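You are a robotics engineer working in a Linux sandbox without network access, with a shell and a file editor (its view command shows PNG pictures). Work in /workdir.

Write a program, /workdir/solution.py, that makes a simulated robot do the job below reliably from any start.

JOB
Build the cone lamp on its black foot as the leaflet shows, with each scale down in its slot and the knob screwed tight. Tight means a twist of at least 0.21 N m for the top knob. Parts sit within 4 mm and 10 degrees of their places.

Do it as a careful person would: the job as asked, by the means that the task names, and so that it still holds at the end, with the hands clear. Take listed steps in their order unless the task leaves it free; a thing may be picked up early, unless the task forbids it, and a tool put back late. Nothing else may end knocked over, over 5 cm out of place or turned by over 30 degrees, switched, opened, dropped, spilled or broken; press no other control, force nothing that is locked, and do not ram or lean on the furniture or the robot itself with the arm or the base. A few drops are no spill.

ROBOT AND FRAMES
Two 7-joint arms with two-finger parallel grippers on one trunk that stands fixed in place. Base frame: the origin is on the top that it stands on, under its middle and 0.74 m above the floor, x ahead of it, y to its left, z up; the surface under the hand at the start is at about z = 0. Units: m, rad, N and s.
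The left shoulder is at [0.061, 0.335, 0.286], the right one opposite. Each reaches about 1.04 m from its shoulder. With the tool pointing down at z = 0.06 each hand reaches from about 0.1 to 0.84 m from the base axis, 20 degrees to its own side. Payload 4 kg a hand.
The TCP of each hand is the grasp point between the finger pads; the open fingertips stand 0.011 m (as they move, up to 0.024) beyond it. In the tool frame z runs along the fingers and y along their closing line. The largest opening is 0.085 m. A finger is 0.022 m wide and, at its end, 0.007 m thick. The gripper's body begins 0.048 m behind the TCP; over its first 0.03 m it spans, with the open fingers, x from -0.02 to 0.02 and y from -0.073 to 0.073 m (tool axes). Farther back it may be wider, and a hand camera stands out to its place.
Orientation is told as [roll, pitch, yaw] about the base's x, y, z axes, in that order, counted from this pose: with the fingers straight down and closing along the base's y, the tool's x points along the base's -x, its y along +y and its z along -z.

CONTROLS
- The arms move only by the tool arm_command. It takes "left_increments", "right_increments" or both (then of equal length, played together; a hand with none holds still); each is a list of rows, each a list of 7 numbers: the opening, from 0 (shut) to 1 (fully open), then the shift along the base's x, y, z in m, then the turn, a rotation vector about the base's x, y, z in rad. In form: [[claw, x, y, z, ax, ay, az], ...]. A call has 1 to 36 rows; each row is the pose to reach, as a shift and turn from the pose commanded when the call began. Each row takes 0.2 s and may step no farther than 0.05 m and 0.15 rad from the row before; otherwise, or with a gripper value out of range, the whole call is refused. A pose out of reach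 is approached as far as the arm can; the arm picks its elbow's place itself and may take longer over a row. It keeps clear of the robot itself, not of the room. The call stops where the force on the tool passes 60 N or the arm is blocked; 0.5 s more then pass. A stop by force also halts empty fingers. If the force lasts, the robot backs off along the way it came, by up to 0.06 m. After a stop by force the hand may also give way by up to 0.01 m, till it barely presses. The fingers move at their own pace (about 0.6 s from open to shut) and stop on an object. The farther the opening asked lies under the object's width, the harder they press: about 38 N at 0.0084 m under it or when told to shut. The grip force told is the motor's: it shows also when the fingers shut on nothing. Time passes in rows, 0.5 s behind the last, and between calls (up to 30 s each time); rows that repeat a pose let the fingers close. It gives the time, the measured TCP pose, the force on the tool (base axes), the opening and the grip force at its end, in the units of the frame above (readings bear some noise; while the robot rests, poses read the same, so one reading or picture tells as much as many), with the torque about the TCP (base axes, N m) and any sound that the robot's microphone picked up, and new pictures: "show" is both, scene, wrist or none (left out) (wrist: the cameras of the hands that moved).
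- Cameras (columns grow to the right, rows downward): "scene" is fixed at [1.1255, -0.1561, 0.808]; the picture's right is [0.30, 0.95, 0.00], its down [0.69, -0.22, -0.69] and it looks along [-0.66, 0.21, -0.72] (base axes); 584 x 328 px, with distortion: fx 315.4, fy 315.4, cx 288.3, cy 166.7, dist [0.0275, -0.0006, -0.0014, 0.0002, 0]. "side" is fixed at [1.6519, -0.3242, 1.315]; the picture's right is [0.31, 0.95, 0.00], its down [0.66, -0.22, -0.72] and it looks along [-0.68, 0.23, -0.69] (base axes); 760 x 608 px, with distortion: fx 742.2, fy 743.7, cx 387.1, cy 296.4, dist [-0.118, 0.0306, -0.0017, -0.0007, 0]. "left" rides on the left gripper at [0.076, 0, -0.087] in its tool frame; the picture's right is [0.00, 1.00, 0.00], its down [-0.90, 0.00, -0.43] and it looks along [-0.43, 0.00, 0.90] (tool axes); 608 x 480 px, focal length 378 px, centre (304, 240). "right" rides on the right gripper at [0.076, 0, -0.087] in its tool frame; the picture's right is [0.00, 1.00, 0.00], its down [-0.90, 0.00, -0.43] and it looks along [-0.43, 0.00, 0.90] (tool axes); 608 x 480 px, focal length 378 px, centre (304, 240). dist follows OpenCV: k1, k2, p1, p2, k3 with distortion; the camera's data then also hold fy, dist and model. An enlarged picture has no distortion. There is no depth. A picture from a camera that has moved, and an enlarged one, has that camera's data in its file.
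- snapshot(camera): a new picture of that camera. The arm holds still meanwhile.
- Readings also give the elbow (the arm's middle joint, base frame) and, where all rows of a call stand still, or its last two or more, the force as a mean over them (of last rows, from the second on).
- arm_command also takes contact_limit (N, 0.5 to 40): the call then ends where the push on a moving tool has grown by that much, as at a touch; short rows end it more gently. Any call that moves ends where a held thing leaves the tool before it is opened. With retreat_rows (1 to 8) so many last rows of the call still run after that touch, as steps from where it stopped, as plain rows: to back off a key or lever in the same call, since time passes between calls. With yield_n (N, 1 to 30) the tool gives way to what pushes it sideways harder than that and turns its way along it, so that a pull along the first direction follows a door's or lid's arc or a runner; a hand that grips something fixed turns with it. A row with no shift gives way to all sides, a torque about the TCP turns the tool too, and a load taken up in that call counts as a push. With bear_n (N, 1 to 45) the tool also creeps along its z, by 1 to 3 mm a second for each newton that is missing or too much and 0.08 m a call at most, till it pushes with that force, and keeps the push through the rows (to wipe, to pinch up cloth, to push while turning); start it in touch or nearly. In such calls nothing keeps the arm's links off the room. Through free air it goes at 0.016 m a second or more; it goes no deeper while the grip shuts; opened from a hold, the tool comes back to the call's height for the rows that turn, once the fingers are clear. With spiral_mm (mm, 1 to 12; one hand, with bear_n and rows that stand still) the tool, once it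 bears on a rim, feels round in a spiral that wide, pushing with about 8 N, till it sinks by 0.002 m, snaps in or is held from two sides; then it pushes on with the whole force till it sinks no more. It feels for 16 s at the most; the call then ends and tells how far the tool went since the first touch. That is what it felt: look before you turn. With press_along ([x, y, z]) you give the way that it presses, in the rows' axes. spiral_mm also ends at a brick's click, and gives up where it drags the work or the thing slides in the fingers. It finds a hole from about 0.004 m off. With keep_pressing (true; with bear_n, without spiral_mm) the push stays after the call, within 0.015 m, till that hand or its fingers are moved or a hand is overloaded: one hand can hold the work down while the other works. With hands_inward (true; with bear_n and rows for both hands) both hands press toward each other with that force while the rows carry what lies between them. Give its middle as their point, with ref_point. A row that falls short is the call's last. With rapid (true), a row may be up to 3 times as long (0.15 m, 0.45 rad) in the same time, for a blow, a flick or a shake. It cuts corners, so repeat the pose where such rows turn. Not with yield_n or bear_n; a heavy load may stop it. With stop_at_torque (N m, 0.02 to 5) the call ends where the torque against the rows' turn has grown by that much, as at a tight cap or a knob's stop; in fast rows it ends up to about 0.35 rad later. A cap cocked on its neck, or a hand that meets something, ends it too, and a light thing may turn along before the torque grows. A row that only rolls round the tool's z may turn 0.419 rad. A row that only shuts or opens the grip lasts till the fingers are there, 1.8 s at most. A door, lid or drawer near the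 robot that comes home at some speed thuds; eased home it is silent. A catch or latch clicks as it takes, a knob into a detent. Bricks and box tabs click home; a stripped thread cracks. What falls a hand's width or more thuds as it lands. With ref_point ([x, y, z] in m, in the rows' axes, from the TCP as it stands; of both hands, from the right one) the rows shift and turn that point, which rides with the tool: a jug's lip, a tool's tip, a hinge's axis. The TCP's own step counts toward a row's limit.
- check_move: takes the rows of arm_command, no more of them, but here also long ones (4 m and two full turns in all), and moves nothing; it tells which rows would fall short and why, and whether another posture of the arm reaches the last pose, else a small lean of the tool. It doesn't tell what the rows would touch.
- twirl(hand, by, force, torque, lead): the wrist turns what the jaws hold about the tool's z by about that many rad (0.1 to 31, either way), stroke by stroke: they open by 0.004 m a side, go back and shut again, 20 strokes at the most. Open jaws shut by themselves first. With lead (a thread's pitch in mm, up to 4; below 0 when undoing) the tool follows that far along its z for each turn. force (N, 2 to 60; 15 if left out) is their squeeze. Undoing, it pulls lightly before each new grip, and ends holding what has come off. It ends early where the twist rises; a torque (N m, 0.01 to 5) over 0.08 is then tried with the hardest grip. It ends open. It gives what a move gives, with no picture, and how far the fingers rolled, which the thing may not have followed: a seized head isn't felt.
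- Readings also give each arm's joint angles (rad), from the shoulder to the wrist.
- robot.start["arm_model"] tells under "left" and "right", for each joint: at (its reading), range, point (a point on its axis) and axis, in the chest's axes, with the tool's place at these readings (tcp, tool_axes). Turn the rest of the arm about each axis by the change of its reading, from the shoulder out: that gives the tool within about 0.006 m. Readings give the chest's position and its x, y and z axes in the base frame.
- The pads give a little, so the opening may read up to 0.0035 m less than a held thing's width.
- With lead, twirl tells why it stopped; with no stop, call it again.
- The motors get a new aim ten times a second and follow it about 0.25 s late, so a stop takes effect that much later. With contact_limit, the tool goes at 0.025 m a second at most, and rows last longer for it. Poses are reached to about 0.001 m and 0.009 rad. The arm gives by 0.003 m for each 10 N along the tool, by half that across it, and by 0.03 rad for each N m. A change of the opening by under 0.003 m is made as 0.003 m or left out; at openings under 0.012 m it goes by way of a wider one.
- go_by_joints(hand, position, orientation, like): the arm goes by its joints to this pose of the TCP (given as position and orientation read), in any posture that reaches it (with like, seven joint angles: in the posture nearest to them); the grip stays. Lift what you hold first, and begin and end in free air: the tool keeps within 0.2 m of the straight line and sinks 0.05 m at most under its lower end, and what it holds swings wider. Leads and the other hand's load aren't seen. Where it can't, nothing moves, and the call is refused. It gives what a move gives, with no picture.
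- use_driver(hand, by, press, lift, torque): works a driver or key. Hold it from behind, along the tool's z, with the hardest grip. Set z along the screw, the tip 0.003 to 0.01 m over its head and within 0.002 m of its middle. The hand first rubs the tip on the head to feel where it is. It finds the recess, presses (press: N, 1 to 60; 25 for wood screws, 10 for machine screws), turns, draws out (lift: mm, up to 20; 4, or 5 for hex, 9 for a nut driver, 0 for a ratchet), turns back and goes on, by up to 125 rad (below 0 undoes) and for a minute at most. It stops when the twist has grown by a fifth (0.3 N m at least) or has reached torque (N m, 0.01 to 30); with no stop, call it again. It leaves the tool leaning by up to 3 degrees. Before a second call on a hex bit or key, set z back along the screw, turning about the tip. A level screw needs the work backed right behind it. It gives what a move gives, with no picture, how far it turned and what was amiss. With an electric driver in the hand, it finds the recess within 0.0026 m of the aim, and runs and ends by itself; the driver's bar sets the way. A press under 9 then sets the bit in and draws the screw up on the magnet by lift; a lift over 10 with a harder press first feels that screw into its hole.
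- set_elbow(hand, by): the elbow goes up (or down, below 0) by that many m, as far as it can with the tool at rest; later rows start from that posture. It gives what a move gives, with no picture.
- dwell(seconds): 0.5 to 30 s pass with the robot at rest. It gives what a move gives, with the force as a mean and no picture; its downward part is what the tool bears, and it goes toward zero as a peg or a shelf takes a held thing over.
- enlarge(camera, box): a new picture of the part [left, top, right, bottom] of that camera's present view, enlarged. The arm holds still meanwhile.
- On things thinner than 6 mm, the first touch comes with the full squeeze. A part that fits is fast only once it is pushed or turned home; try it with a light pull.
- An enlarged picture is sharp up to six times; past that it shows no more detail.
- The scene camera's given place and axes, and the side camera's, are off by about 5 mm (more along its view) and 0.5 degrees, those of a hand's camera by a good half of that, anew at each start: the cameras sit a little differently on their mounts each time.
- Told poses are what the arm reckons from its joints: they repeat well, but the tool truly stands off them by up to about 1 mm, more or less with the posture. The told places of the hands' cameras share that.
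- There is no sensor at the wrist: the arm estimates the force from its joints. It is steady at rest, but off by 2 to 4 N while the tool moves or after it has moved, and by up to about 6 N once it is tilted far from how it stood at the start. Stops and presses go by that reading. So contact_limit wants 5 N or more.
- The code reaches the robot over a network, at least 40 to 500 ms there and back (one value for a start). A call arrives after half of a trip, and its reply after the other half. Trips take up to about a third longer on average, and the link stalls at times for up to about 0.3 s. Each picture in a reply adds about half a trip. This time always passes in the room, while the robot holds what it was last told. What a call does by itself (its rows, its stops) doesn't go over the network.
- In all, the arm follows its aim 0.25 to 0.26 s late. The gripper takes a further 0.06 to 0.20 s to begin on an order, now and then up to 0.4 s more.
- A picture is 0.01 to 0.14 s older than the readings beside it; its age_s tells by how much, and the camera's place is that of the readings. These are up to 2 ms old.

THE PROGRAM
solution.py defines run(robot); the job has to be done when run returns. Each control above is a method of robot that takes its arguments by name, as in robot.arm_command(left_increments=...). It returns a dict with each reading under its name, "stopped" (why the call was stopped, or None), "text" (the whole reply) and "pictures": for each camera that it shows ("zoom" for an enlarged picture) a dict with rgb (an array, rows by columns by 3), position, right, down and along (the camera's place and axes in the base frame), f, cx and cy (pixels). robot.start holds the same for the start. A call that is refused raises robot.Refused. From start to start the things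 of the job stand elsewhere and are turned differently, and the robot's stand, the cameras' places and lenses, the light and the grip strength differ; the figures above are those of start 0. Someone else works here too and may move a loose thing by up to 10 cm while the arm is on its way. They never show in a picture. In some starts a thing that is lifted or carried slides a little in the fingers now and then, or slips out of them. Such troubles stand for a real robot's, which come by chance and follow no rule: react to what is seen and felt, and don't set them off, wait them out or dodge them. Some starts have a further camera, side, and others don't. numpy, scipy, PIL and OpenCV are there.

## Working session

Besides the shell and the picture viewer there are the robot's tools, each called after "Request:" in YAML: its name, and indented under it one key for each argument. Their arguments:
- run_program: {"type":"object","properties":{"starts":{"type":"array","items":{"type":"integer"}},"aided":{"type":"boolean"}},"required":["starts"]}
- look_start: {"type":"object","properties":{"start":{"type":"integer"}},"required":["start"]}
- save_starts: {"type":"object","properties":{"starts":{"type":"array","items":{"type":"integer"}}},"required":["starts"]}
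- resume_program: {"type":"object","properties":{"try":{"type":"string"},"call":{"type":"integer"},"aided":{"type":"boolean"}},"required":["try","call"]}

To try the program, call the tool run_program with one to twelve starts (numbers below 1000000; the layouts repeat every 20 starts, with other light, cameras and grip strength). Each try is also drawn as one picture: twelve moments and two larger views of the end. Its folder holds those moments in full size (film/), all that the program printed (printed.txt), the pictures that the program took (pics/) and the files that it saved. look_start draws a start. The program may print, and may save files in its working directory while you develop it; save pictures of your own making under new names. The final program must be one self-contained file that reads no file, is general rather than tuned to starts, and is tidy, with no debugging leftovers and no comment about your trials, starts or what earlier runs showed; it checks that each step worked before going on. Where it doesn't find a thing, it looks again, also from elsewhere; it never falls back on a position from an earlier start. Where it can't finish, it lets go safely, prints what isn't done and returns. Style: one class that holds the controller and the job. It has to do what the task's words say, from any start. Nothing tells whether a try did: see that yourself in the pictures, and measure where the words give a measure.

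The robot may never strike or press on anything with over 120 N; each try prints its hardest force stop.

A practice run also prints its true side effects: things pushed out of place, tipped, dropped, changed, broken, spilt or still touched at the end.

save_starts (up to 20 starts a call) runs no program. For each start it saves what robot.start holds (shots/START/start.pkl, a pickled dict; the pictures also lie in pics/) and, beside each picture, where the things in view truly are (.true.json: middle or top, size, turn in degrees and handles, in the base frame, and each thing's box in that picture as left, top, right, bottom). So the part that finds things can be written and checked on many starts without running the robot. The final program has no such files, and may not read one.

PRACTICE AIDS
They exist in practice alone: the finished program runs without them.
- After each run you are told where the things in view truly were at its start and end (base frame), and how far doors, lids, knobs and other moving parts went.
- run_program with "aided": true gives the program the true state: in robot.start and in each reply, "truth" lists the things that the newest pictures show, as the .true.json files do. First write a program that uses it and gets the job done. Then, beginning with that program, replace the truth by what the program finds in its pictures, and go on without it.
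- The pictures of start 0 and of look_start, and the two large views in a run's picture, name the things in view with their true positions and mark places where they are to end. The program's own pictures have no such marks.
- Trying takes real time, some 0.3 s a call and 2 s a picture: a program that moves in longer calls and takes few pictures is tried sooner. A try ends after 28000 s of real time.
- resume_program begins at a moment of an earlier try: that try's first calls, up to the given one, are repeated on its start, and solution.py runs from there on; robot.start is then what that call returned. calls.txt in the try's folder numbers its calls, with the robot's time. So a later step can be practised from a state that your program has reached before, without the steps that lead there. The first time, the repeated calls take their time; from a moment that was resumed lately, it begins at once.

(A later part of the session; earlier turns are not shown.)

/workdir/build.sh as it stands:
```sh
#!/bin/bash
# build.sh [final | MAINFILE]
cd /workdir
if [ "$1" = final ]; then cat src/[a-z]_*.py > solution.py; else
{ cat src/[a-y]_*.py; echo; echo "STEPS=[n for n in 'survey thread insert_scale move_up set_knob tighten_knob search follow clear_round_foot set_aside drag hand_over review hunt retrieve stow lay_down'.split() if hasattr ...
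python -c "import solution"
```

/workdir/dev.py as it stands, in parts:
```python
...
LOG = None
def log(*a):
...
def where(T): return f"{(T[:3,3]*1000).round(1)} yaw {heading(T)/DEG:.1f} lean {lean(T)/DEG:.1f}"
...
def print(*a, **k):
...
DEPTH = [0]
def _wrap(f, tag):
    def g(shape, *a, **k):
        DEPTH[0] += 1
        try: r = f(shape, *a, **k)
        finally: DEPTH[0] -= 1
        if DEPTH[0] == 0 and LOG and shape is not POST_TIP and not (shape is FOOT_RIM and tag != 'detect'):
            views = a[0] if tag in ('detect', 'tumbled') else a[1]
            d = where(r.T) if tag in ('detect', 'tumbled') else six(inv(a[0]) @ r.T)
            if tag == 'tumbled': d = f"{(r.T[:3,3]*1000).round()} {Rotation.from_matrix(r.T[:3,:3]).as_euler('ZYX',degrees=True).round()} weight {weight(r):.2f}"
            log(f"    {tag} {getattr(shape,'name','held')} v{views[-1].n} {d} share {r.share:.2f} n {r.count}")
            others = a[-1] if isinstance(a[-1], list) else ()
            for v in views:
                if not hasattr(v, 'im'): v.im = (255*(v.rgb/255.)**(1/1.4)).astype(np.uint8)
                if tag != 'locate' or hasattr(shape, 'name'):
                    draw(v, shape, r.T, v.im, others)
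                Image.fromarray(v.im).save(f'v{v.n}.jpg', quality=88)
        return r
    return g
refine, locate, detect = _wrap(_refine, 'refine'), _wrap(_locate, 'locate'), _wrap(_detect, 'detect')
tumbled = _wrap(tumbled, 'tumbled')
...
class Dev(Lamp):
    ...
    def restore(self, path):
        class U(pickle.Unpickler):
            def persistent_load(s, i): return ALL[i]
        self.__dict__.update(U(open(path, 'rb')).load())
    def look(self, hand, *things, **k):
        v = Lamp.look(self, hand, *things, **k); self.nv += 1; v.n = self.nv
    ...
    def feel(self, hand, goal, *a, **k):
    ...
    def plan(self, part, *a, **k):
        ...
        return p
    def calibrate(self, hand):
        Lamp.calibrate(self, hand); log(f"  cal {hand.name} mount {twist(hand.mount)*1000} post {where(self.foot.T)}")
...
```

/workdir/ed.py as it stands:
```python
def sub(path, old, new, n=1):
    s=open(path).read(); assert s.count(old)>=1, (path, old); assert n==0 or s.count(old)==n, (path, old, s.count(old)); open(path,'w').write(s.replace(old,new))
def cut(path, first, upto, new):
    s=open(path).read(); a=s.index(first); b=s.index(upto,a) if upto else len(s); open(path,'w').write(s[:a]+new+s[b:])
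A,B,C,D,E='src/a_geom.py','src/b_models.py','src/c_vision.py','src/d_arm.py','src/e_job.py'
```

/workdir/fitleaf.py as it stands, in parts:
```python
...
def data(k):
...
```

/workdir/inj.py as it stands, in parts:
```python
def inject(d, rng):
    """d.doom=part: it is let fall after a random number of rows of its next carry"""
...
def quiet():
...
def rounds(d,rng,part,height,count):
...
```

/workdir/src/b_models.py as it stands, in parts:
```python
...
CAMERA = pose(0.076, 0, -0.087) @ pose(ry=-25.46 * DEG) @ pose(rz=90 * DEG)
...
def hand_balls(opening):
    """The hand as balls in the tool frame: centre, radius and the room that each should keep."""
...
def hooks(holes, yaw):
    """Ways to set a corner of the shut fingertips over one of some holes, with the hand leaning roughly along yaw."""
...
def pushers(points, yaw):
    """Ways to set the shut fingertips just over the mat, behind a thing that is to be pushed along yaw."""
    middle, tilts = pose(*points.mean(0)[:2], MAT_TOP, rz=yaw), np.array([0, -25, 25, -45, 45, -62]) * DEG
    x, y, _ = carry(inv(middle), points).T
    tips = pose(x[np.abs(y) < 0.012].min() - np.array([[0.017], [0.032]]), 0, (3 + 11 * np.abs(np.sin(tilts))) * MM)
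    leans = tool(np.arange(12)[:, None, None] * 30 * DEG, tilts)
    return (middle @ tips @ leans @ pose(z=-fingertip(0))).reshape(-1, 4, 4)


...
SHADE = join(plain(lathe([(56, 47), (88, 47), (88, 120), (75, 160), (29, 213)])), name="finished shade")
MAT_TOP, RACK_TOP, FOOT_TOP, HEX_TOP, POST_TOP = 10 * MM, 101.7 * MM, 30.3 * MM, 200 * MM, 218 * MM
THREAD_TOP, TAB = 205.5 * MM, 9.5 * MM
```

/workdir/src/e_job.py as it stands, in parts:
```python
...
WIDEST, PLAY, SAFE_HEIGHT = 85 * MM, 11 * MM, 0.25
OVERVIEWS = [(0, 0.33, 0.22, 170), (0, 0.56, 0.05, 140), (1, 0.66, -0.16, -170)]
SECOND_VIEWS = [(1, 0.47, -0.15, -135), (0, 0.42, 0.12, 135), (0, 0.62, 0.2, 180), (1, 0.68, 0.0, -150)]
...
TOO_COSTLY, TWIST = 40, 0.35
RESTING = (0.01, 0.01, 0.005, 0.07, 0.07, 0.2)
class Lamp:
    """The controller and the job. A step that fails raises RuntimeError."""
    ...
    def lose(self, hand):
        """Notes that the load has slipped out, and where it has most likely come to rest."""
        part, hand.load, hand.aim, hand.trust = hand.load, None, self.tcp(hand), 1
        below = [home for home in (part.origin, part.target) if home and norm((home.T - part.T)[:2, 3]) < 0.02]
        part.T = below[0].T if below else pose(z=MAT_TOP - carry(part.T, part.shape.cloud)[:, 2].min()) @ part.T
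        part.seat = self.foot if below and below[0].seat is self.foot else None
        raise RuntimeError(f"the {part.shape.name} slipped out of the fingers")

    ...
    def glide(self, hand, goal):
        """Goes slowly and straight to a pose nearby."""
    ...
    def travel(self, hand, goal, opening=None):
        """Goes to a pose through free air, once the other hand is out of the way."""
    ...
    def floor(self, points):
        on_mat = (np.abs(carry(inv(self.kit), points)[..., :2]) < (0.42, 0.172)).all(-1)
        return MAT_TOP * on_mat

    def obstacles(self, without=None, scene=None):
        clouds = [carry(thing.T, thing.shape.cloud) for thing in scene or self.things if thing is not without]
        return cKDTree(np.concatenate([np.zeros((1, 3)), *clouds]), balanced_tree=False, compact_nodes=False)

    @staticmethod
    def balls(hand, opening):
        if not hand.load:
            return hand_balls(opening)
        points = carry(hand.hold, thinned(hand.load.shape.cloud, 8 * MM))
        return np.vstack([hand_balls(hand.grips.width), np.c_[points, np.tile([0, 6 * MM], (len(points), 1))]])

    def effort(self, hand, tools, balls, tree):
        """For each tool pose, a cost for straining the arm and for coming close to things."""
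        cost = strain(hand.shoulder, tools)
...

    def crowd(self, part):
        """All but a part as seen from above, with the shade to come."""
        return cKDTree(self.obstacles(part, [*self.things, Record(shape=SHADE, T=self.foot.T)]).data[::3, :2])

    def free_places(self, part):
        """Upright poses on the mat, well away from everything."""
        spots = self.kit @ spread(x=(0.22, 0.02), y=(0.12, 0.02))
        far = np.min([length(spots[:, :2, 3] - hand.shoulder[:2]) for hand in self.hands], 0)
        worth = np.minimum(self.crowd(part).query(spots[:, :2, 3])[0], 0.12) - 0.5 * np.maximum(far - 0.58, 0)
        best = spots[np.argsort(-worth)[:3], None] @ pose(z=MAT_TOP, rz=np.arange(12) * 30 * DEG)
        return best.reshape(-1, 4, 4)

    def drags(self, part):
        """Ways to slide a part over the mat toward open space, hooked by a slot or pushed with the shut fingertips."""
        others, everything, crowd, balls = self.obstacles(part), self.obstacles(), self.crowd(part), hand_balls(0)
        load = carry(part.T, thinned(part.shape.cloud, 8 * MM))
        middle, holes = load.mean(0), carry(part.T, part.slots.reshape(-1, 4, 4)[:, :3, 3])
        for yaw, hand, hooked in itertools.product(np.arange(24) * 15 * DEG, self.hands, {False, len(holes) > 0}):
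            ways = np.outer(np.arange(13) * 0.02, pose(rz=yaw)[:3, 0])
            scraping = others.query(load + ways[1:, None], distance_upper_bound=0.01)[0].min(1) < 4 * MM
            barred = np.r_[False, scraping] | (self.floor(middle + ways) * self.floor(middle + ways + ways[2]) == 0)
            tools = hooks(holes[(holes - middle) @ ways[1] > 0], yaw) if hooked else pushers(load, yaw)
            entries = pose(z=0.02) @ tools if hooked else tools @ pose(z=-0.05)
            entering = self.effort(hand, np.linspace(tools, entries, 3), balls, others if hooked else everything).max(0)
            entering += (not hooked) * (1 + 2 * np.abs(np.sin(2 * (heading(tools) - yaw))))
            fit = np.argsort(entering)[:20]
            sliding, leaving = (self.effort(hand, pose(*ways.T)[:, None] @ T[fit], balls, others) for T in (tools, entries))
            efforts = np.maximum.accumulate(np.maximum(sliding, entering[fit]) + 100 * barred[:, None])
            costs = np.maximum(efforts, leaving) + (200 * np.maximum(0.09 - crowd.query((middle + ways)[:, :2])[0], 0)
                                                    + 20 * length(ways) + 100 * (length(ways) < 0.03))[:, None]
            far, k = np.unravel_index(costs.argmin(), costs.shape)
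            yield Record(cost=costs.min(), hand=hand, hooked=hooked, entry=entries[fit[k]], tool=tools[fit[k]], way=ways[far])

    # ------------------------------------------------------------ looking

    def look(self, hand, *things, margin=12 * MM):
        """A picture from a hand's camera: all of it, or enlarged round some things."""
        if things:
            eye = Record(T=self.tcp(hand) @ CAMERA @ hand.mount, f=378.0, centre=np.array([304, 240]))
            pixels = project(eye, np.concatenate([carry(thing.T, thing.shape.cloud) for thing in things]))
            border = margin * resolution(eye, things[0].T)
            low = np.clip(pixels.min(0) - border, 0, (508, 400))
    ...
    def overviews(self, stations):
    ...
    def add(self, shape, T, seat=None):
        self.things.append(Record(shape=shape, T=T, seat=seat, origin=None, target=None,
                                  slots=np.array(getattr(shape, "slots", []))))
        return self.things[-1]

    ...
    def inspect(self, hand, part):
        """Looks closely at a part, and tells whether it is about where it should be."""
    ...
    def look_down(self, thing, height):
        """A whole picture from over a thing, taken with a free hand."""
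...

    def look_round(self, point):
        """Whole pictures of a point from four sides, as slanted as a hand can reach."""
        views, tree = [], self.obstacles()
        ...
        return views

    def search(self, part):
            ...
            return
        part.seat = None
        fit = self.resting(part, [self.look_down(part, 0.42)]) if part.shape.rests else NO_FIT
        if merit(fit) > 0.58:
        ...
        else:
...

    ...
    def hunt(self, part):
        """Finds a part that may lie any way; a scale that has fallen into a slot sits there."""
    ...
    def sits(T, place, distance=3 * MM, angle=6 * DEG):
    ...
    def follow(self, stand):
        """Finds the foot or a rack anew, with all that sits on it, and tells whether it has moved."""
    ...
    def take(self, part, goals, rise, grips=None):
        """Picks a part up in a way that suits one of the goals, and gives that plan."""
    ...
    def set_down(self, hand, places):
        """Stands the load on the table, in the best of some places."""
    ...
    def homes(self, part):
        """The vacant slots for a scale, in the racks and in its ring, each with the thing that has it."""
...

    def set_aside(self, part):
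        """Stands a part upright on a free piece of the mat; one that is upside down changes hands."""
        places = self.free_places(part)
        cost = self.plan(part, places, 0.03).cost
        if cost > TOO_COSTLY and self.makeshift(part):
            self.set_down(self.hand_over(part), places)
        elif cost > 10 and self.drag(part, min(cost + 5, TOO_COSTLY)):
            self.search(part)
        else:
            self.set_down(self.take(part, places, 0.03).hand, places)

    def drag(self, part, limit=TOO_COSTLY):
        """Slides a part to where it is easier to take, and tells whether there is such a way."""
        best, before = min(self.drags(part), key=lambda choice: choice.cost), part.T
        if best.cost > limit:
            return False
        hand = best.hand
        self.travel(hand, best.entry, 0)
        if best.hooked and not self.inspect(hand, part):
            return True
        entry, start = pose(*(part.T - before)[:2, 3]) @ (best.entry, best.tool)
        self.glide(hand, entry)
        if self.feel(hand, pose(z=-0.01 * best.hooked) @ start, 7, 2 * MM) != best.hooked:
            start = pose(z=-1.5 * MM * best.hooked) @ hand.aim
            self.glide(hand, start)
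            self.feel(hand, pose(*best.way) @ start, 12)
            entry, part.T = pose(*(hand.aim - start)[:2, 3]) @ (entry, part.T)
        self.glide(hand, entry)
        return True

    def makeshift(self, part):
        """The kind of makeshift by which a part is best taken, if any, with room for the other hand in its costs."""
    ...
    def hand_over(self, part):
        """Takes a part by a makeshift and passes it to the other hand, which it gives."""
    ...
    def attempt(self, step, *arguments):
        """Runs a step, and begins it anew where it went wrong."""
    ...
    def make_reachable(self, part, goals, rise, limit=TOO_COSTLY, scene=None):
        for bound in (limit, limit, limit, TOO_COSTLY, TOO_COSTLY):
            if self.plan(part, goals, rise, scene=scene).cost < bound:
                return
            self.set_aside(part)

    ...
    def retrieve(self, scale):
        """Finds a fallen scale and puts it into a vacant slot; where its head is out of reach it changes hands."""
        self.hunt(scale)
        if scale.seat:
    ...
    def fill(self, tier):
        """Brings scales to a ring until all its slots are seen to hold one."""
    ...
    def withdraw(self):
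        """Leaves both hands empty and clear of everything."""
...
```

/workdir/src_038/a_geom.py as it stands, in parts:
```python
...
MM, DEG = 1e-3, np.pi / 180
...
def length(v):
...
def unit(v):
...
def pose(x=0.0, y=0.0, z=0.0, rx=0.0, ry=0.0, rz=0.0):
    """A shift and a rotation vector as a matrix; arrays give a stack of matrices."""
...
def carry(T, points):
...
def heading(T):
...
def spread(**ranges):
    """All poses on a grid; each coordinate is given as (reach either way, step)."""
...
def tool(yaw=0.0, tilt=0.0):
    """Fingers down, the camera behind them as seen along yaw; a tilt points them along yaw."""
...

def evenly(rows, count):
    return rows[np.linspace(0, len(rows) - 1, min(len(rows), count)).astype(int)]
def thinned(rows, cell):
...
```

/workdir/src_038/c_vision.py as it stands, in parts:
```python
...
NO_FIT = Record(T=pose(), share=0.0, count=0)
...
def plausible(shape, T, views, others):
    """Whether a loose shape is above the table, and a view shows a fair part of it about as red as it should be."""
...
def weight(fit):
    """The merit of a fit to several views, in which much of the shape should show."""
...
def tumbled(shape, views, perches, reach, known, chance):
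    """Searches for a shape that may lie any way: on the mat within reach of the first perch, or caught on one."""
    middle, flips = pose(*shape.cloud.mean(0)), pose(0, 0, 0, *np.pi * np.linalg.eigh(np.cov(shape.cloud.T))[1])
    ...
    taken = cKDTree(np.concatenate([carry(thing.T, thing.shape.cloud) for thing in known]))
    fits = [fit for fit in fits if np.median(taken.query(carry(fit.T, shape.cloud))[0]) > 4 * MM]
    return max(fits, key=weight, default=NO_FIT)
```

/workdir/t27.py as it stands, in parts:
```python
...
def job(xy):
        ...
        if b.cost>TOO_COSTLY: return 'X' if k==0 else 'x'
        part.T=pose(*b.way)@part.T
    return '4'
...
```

View /workdir/v/a.png

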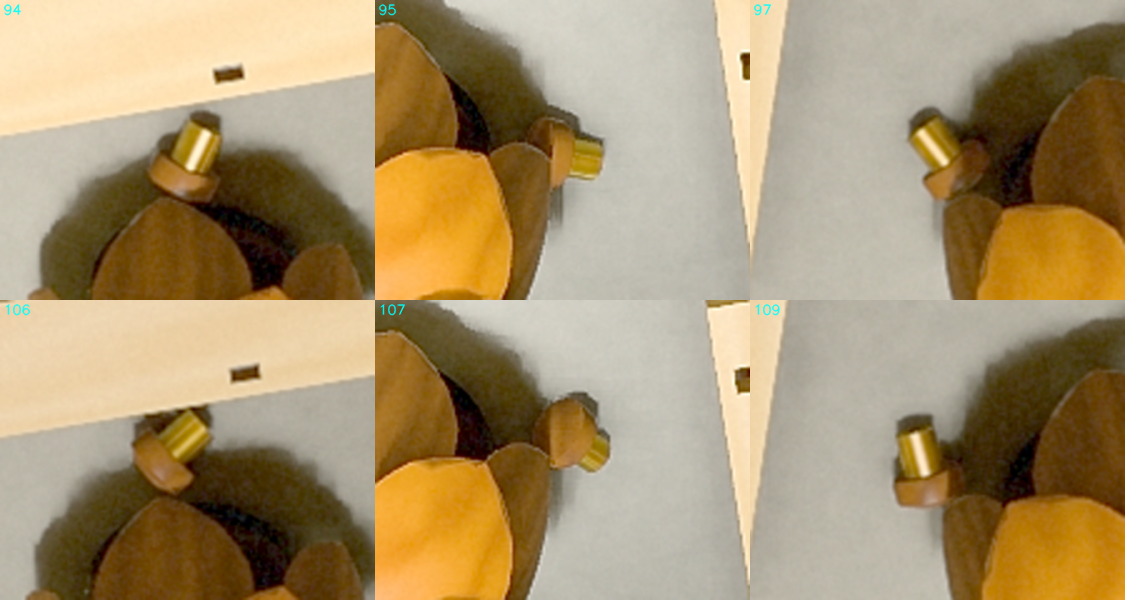

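```bash
cd /workdir && cat > e41.py <<'EOF'
from ed import *
cut(E,'    def crowd(self','    def free_places(self','''    def crowd(self, part, over=-1):
        """All but a part as seen from above, with the shade to come, as far as it stands over a height."""
        points = self.obstacles(part, [*self.things, Record(shape=SHADE, T=self.foot.T)]).data[::3]
        return cKDTree(points[points[:, 2] > over, :2])

''')
cut(E,'    def drags(self','    # ------------------------------------------------------------ looking','''    def drags(self, part):
        """Ways to slide a part over the mat toward open space, hooked by a slot or pushed with the shut fingertips."""
        others, everything, crowd, balls = self.obstacles(part), self.obstacles(), self.crowd(part, 0.04), hand_balls(0)
        load = carry(part.T, thinned(part.shape.cloud, 8 * MM))
        middle, holes = load.mean(0), carry(part.T, part.slots.reshape(-1, 4, 4)[:, :3, 3])
        for yaw, hand, hooked in itertools.product(np.arange(24) * 15 * DEG, self.hands, {False, len(holes) > 0}):
            ways = np.outer(np.arange(13) * 0.02, pose(rz=yaw)[:3, 0])
            shifts = ways if hooked else ways[[0, *range(12)]]
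            scraping = others.query(load + shifts[:, None], distance_upper_bound=0.01)[0].min(1) < 4 * MM
            barred = scraping & shifts.any(1) | (self.floor(middle + shifts + ways[[0, 2], None]) == 0).any(0)
            cramped = np.maximum(0.1 - crowd.query((middle + shifts)[:, :2])[0], 0)
            tools = hooks(holes[(holes - middle) @ ways[1] > 0], yaw) if hooked else pushers(load, yaw)
            ends = np.array([tools, pose(z=0.02) @ tools if hooked else tools @ pose(z=-0.05)])
            entering = self.effort(hand, np.linspace(*ends, 3), balls, others if hooked else everything).max(0)
            fit = np.argsort(entering)[:30]
            sliding, leaving = self.effort(hand, pose(*ways.T)[:, None] @ ends[:, None, fit], balls, others)
            efforts = np.maximum.accumulate(np.maximum(sliding, entering[fit]) + 100 * barred[:, None])
            costs = 4 * np.maximum(efforts, leaving) + (not hooked) * (3 - np.cos(4 * (heading(tools[fit]) - yaw)))
            costs += (200 * cramped + 10 * length(ways) + 100 * (length(shifts) < 0.03))[:, None]
            far, k = np.unravel_index(costs.argmin(), costs.shape)
            yield Record(cost=costs.min(), hand=hand, hooked=hooked, ends=ends[:, fit[k]], way=ways[far])

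''')
cut(E,'    def look_round(self','    @staticmethod\n    def sits','''    def look_round(self, point, *things):
        """Pictures of a point from four sides, as slanted as a hand can reach: whole, or enlarged round some things."""
        views, tree = [], self.obstacles()
        tilt, aside, distance = np.array(list(itertools.product((10, 0, -10, -20), (0.2, -0.2, 0.6), (0.4, 0.32)))).T
        for yaw in heading(self.kit) + np.arange(4) * np.pi / 2:
            eyes = tool(yaw + aside, tilt * DEG) @ CAMERA
            eyes[:, :3, 3] = point - distance[:, None] * eyes[:, :3, 2]
            tools, liking = eyes @ inv(CAMERA), tilt / 8 - 3 * np.abs(aside) + 10 * distance
            costs = np.array([self.effort(hand, tools, hand_balls(WIDEST), tree) - liking for hand in self.hands])
            index, best = np.unravel_index(costs.argmin(), costs.shape)
            if costs.min() < TOO_COSTLY:
                self.travel(self.hands[index], tools[best], WIDEST)
                views.append(self.look(self.hands[index], *things, margin=0.05))
        return views

    def glimpses(self, part):
        """Fits of a part that may lie any way, the likeliest first, from ever more pictures."""
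        perches = [part.T, *(home.T for home in (part.origin, part.target) if home)]
        views, screens = [self.look_down(part, 0.42)], self.screens(part)
        yield [detect(part.shape, views, MAT_TOP / 2, RESTING, screens)]
        views += self.look_round(np.r_[part.T[:2, 3], 0.06])
        for reach, stations in ((0.06, []), (0.06, []), (0.12, OVERVIEWS), (0.2, SECOND_VIEWS)):
            views += self.overviews(stations)
            fits = tumbled(part.shape, views, perches, reach, self.others(part), self.chance)
            yield sorted([*fits, detect(part.shape, views, MAT_TOP / 2, RESTING, screens)], key=weight, reverse=True)

    def proof(self, part, T):
        """How well close looks from several sides bear out a part's pose."""
        views = self.look_round(carry(T, part.shape.cloud).mean(0), Record(shape=part.shape, T=T))
        guesses = spread(x=(3 * MM, MM), y=(3 * MM, MM), z=(3 * MM, 1.5 * MM)) @ T
        fits = [locate(part.shape, T, [view], guesses, np.repeat([2 * MM, 0.05], 3), MM, self.screens(part))
                for view in views]
        return sum(fit.share * fit.count for fit in fits) / (sum(fit.count for fit in fits) + 25)

    def search(self, part):
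        """Finds a part that is not where it was; a scale that has fallen into a slot sits there."""
        if part.seat and self.follow(part.seat):
            return
        part.seat, part.seen, tried = None, False, []
        for fits in self.glimpses(part):
            fresh = (fit for fit in fits if weight(fit) > 0.27 and all(differ(part.shape, fit.T, T) for _, T in tried))
            for fit in itertools.islice(fresh, 2):
                tried.append((weight(fit) + self.proof(part, fit.T), fit.T))
                if tried[-1][0] > 0.85:
                    return self.found(part, fit.T)
        worth, T = max(tried, key=lambda trial: trial[0], default=(0, None))
        if worth < 0.62:
            raise RuntimeError(f"the {part.shape.name} was not found")
        self.found(part, T)

    def found(self, part, T):
        part.T, part.seen = T, True
        for base, slot in self.homes(part):
            if self.sits(part.T, base.T @ slot):
                part.T, part.seat = base.T @ slot, base

''')
sub(E,'seat=seat, origin=None','seat=seat, seen=True, origin=None')
sub(E,'''        part.seat = self.foot if below and below[0].seat is self.foot else None
''','''        part.seat, part.seen = self.foot if below and below[0].seat is self.foot else None, False
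''')
sub(E,'''            part.seat = None
            raise RuntimeError(f"the {part.shape.name} doesn't show on the post")''','''            part.seat, part.seen = None, False
            raise RuntimeError(f"the {part.shape.name} doesn't show on the post")''')
sub(E,'''TOO_COSTLY, TOO_COSTLY):
            if self.plan''','''TOO_COSTLY, TOO_COSTLY):
            if not part.seen:
                self.search(part)
            if self.plan''')
sub(E,'self.hunt(scale)','self.search(scale)')
cut(E,'    def set_aside(self','    def makeshift(self','''    def set_aside(self, part):
        """Brings a part toward a free piece of the mat: by standing it there, from hand to hand, or by sliding it."""
        places = self.free_places(part)
        cost = self.plan(part, places, 0.03).cost
        if cost > TOO_COSTLY and self.makeshift(part):
            self.set_down(self.hand_over(part), places)
        elif cost < 10 or not self.drag(part):
            self.set_down(self.take(part, places, 0.03).hand, places)

    def drag(self, part):
        """Slides a part to where it is easier to take, and tells whether there is such a way."""
        best, before = min(self.drags(part), key=lambda choice: choice.cost), part.T
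        if best.cost > TOO_COSTLY:
            return False
        hand, part.seen = best.hand, False
        self.travel(hand, best.ends[1], 0)
        if not best.hooked or self.inspect(hand, part):
            start, clear = pose(*(part.T - before)[:2, 3]) @ best.ends
            self.glide(hand, clear)
            touched = not self.feel(hand, pose(z=-0.01 * best.hooked) @ start, 7 if best.hooked else 12, 2 * MM)
            if touched == best.hooked:
                start = pose(z=-1.5 * MM * best.hooked) @ hand.aim
                self.glide(hand, start)
                self.feel(hand, pose(*best.way) @ start, 14)
                clear, part.T = pose(*(hand.aim - start)[:2, 3]) @ (clear, part.T)
            self.glide(hand, clear)
        return True

''')
sub(B,"tips = pose(x[np.abs(y) < 0.012].min() - np.array([[0.017], [0.032]]), 0,","tips = pose(x[np.abs(y) < 0.012].min() - np.array([[0.018], [0.03]]), 0,")
sub(C,'''    fits = [fit for fit in fits if np.median(taken.query(carry(fit.T, shape.cloud))[0]) > 4 * MM]
    return max(fits, key=weight, default=NO_FIT)''','''    return [fit for fit in fits if np.median(taken.query(carry(fit.T, shape.cloud))[0]) > 4 * MM
            and plausible(shape, fit.T, views, screens)]''')
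sub(C,'"""Searches for a shape that may lie any way:','"""Fits of a shape that may lie any way:')
sub(A,'''def evenly(''','''def differ(shape, A, B):
    """Whether a shape takes up other room in one pose than in another."""
    return cKDTree(carry(A, shape.cloud)).query(carry(B, shape.cloud))[0].mean() > 2 * MM


def evenly(''')
EOF
python e41.py && python - <<'EOF'
from ed import *
sub('dev.py',"        if DEPTH[0] == 0 and LOG and","        out = r\n        if tag == 'tumbled': r = max(r, key=weight, default=NO_FIT)\n        if DEPTH[0] == 0 and LOG and")
sub('dev.py',"quality=88)\n        return r","quality=88)\n        return out")
sub('dev.py',"    def calibrate(self, hand):","    def proof(self, part, T):\n        r = Lamp.proof(self, part, T); log(f'   proof {part.shape.name} {where(T)} kit {carry(inv(self.kit),T[None,:3,3])*1000} {r:.2f}'); return r\n    def calibrate(self, hand):")
sub('dev.py',"        self.__dict__.update(U(open(path, 'rb')).load())","        self.__dict__.update(U(open(path, 'rb')).load())\n        for t in self.things: t.__dict__.setdefault('seen', True)")
sub('t27.py',"part.T=pose(*b.way)@part.T","part.T=pose(*(b.way-.02*unit(b.way)*(not b.hooked)))@part.T")
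EOF
cat inj.py > x10.py; cat >> x10.py <<'EOF'
def MAIN(d):
    quiet(); d.attempt(d.survey); d.attempt(d.clear_round_foot)
    rng=np.random.default_rng(int(abs(d.knob.T[0,3])*1e6)); inject(d,rng)
    try:
        d.attempt(d.thread,d.sleeve)
        for k in range(3):
            if k==2 and rng.random()<.5: rounds(d,rng,d.rings[2],.19,3)
            d.attempt(d.thread,d.rings[k]); d.fill(k)
        rounds(d,rng,d.knob,THREAD_TOP,4); d.attempt(d.set_knob); d.attempt(d.tighten_knob)
    except RuntimeError as e: log('GIVEUP',e); builtins.print('giveup',e)
    d.withdraw()
EOF
./build.sh x9.py; awk 'length>120' src/*.py
```

```text
(no output)
```

Request:
resume_program:
  try: "038_start119"
  call: 527

```text
start 119: the program ran to its end; ended at 1255 s after 109 calls; force stops 0; side effects: none; picture: runs/043_start119/film.png
truly, at the start (base frame, m): light sleeve middle [0.346, -0.073, 0.052], turned -142.0 degrees; large lamp ring middle [0.651, -0.064, 0.029], turned 135.0 degrees; large veneer scale middle [0.743, -0.135, 0.069], turned 135.0 degrees; large veneer scale middle [0.673, -0.206, 0.069], turned 135.0 degrees; large veneer scale middle [0.602, -0.277, 0.069], turned 135.0 degrees; large veneer scale middle [0.791, -0.183, 0.069], turned -45.0 degrees; large veneer scale middle [0.72, -0.253, 0.069], turned -45.0 degrees; large veneer scale middle [0.65, -0.324, 0.069], turned -45.0 degrees; medium lamp ring middle [0.487, -0.177, 0.027], turned 110.0 degrees; medium veneer scale middle [0.28, 0.328, 0.078], turned 135.0 degrees; medium veneer scale middle [0.209, 0.258, 0.078], turned 135.0 degrees; medium veneer scale middle [0.138, 0.187, 0.078], turned 135.0 degrees; medium veneer scale middle [0.335, 0.273, 0.078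], turned -45.0 degrees; medium veneer scale middle [0.265, 0.202, 0.078], turned -45.0 degrees; medium veneer scale middle [0.194, 0.131, 0.078], turned -45.0 degrees; small lamp ring middle [0.553, 0.151, 0.014], turned -74.0 degrees
truly, at the end (base frame, m): light sleeve middle [0.439, -0.028, 0.072], turned -170.0 degrees; large lamp ring middle [0.439, -0.028, 0.134], turned -165.0 degrees; large veneer scale middle [0.377, -0.045, 0.092], turned -164.0 degrees; large veneer scale middle [0.5, -0.011, 0.092], turned 15.0 degrees; large veneer scale middle [0.455, 0.033, 0.092], turned 75.0 degrees; large veneer scale middle [0.393, 0.016, 0.092], turned 136.0 degrees; large veneer scale middle [0.423, -0.09, 0.092], turned -105.0 degrees; large veneer scale middle [0.484, -0.073, 0.092], turned -46.0 degrees; medium lamp ring middle [0.438, -0.028, 0.172], turned 15.0 degrees; medium veneer scale middle [0.381, -0.013, 0.141], turned 165.0 degrees; medium veneer scale middle [0.397, -0.07, 0.141], turned -136.0 degrees; medium veneer scale middle [0.48, 0.014, 0.141], turned 45.0 degrees; medium veneer scale middle [0.454, -0.085, 0.141], turned -75.0 degrees; medium veneer scale middle [0.495, -0.044, 0.141], turned -15.0 degrees; medium veneer scale middle [0.423, 0.029, 0.141], turned 106.0 degrees; small lamp ring middle [0.439, -0.028, 0.194], turned 14.0 degrees
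```

```bash
cd /workdir && grep -E '^(ROUND|DROP|RECOV|GIVE|   drags|   proof|  SAY|hand_over|lay_down|end|Trace)|go_by|touch' runs/043_start119/log.txt | cut -c1-130
```

```text
   proof small scale [458.9 -22.9 204.6] yaw 13.9 lean 10.6 kit [[ 10.8 -21.8 204.6]] 0.63
ROUND knob 0
DROP knob [368.   50.1 249.6] yaw 14.4 lean 0.3 kit [[-105.   -34.3  249.6]]
  SAY Trying again: the knob slipped out of the fingers.
   proof knob [367.7  49.7   3.9] yaw 17.0 lean 0.4 kit [[-104.9  -34.8    3.9]] 0.87
Traceback (most recent call last):
end #649 t=1254 cpu=28
```

```bash
cd /workdir && ls && wc -l src/*.py && cat build.sh
```

```text
build.sh
cal1.pkl
cal1.py
core.py
dev.py
devlib.py
dv.py
dv2.py
e1.py
e10.py
e11.py
e12.py
e2.py
e40.py
e41.py
e7.py
e8.py
e9.py
ed.py
final_038.py
fitleaf.py
grid.py
inj.py
k1.py
k2.py
k3.py
kin.py
lastv.py
leafL.pkl
leafM.pkl
leafS.pkl
lg.py
m1.py
m2.py
m3.py
m4.py
mk.sh
mont.py
mounts.pkl
o1.txt
off.py
p1.py
p2.py
p3.py
p4.py
pics
pics.py
pv.py
rect.py
runs
shots
solution.py
src
src_024
src_029
src_032
src_036
src_038
st.py
start0
summ.py
t1.py
t10.py
t11.py
t12.py
t13.py
t14.py
t15.py
t16.py
t17.py
t18.py
t19.py
t2.py
t20.py
t21.py
t22.py
t23.py
t24.py
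t25.py
t26.py
t27.py
t28.py
t3.py
t4.py
t5.py
t6.py
t7.py
t8.py
t9.py
tumb2_20_22.pkl
tumb2_21_29.pkl
tumb_20_22.pkl
tumb_21_29.pkl
v
vo.py
x1.py
x10.py
x2.py
x3.py
x4.py
x5.py
x6.py
x7.py
x8.py
x9.py
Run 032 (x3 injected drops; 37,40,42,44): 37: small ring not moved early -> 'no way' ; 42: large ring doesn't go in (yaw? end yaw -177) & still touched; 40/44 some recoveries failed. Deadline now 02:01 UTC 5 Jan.
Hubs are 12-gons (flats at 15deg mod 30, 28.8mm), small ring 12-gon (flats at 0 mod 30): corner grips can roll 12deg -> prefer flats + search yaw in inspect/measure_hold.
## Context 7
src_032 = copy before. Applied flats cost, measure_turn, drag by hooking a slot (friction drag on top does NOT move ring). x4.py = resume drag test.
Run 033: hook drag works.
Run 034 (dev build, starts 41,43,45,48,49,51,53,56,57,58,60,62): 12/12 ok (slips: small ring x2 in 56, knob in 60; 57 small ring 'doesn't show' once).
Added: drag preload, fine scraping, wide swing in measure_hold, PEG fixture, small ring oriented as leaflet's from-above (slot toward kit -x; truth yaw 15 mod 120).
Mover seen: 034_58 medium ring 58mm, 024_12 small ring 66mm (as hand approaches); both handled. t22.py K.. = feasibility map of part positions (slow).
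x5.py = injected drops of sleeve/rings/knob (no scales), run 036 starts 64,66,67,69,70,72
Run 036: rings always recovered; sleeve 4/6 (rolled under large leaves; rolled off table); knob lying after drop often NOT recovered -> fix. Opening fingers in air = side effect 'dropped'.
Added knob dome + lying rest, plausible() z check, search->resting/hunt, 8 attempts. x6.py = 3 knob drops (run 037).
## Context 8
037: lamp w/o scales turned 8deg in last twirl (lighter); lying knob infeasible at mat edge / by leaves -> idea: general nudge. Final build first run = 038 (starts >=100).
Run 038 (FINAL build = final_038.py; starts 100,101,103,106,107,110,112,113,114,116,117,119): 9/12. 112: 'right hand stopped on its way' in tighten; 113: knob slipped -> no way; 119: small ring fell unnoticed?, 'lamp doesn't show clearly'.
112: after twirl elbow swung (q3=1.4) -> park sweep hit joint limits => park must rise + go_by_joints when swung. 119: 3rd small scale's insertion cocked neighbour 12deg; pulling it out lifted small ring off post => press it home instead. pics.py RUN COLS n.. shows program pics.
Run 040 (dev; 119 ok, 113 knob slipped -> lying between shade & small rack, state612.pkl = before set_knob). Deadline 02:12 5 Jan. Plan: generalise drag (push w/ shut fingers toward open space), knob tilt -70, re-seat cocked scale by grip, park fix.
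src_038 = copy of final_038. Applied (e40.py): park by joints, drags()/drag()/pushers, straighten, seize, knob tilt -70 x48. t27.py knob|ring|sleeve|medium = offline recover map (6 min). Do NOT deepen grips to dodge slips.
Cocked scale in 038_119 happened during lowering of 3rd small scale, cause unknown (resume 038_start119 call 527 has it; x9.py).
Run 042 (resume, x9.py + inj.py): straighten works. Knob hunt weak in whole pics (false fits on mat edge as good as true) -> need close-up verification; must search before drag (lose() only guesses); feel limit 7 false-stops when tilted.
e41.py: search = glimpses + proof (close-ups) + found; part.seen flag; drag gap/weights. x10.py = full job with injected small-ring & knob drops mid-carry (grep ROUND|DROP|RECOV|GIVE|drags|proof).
  176 src/a_geom.py
  193 src/b_models.py
  282 src/c_vision.py
   73 src/d_arm.py
  950 src/e_job.py
    5 src/z_run.py
 1679 total
#!/bin/bash
# build.sh [final | MAINFILE]
cd /workdir
if [ "$1" = final ]; then cat src/[a-z]_*.py > solution.py; else
{ cat src/[a-y]_*.py; echo; echo "STEPS=[n for n in 'survey thread insert_scale move_up set_knob tighten_knob search follow clear_round_foot set_aside drag hand_over review hunt retrieve stow lay_down'.split() if hasattr(Lamp,n)]"; echo "def MAIN(d): d.build()"; cat dev.py; [ -n "$1" ] && cat $1; } > solution.py; fi
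python -c "import solution"
```

```bash
cd /workdir && cat inj.py && echo ------- && diff inj.py x9.py; echo ------; diff inj.py x10.py; cat ed.py
```

```text
def inject(d, rng):
    """d.doom=part: it is let fall after a random number of rows of its next carry"""
    plain_move=d.move; d.doom=None; d.rows=0
    def move(hand,poses,**k):
        if hand.load is not None and hand.load is d.doom and not k and hand.aim[2,3]>.05:
            if len(poses)>=d.rows:
                d.doom=None; plain_move(hand,poses[:max(d.rows,1)])
                part=hand.load; log('DROP',part.shape.name,where(part.T),'kit',carry(inv(d.kit),part.T[None,:3,3])*1000); hand.load=None
                hand.opening=hand.grips.width+0.012; plain_move(hand,np.array([hand.aim]*4)); hand.load=part; d.lose(hand)
            d.rows-=len(poses)
        return plain_move(hand,poses,**k)
    d.__dict__['move']=move
def _save(self):
    class P(pickle.Pickler):
        def persistent_id(s, o): return next((i for i, x in enumerate(ALL) if o is x), None)
    with open(f'state{self.calls}.pkl', 'wb') as f: P(f).dump({k: v for k, v in self.__dict__.items() if k not in ('robot', 'readings', 'cpu', 'move', 'grasp')})
Dev.save=_save
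def _drags(self,part):
    r=list(Lamp.drags(self,part)); b=min(r,key=lambda c:c.cost); self.save()
    log(f'   drags {part.shape.name} kit {carry(inv(self.kit),part.T[None,:3,3])*1000} cost {b.cost:.1f} {b.hand.name} hooked {b.hooked} way {b.way@self.kit[:3,:3]*1000} lean {180-lean(b.tool)/DEG:.0f}'); return r
Dev.drags=_drags
def quiet():
    global print
    print=lambda *a,**k: builtins.print(*a,**k) if 'file' in k else log('  SAY',*a)
def rounds(d,rng,part,height,count):
    def again():
        places=pose(z=height, rz=np.arange(30,390,60) * DEG); rise=POST_TOP+.014-height
        d.make_reachable(part, d.foot.T@places, rise)
        plan=d.take(part, d.foot.T@places, rise)
        if d.armed: d.armed=False; d.doom=part; d.rows=int(rng.integers(3,30)); d.hover(plan.hand,d.foot,places[plan.index],rise); d.rows=0; d.glide(plan.hand,plan.hand.aim)
        home=pose(*d.kit[:2,3])@pose(rz=heading(d.kit))@pose(rng.uniform(-.08,.14),.13,MAT_TOP)@pose(rz=np.arange(12)*30*DEG)
        d.set_down(plan.hand,home if d.ease(plan.hand,home).min()<3 and d.crowd(part).query(home[0,:2,3])[0]>.036 else d.free_places(part))
    for k in range(count):
        log('ROUND',part.shape.name,k); d.armed=True; d.attempt(again); log('RECOVERED')
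-------
34a35,44
> def MAIN(d):
>     quiet(); d.restore('/workdir/runs/040_start119/state540.pkl')
>     for h in d.hands: h.aim,h.trust=d.tcp(h),1
>     L,R=d.hands; L.opening=WIDEST
>     d.set_fingers(R,0.023); d.feel(R,pose(z=15*MM)@R.aim,15); d.glide(R,pose(z=.035)@R.aim)
>     rng=np.random.default_rng(1); inject(d,rng)
>     try:
>         d.fill(2); rounds(d,rng,d.knob,THREAD_TOP,5); d.attempt(d.set_knob); d.attempt(d.tighten_knob)
>     except RuntimeError as e: log('GIVEUP',e); builtins.print('giveup',e)
>     d.withdraw()
------
34a35,45
> def MAIN(d):
>     quiet(); d.attempt(d.survey); d.attempt(d.clear_round_foot)
>     rng=np.random.default_rng(int(abs(d.knob.T[0,3])*1e6)); inject(d,rng)
>     try:
>         d.attempt(d.thread,d.sleeve)
>         for k in range(3):
>             if k==2 and rng.random()<.5: rounds(d,rng,d.rings[2],.19,3)
>             d.attempt(d.thread,d.rings[k]); d.fill(k)
>         rounds(d,rng,d.knob,THREAD_TOP,4); d.attempt(d.set_knob); d.attempt(d.tighten_knob)
>     except RuntimeError as e: log('GIVEUP',e); builtins.print('giveup',e)
>     d.withdraw()
def sub(path, old, new, n=1):
    s=open(path).read(); assert s.count(old)>=1, (path, old); assert n==0 or s.count(old)==n, (path, old, s.count(old)); open(path,'w').write(s.replace(old,new))
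def cut(path, first, upto, new):
    s=open(path).read(); a=s.index(first); b=s.index(upto,a) if upto else len(s); open(path,'w').write(s[:a]+new+s[b:])
A,B,C,D,E='src/a_geom.py','src/b_models.py','src/c_vision.py','src/d_arm.py','src/e_job.py'
```

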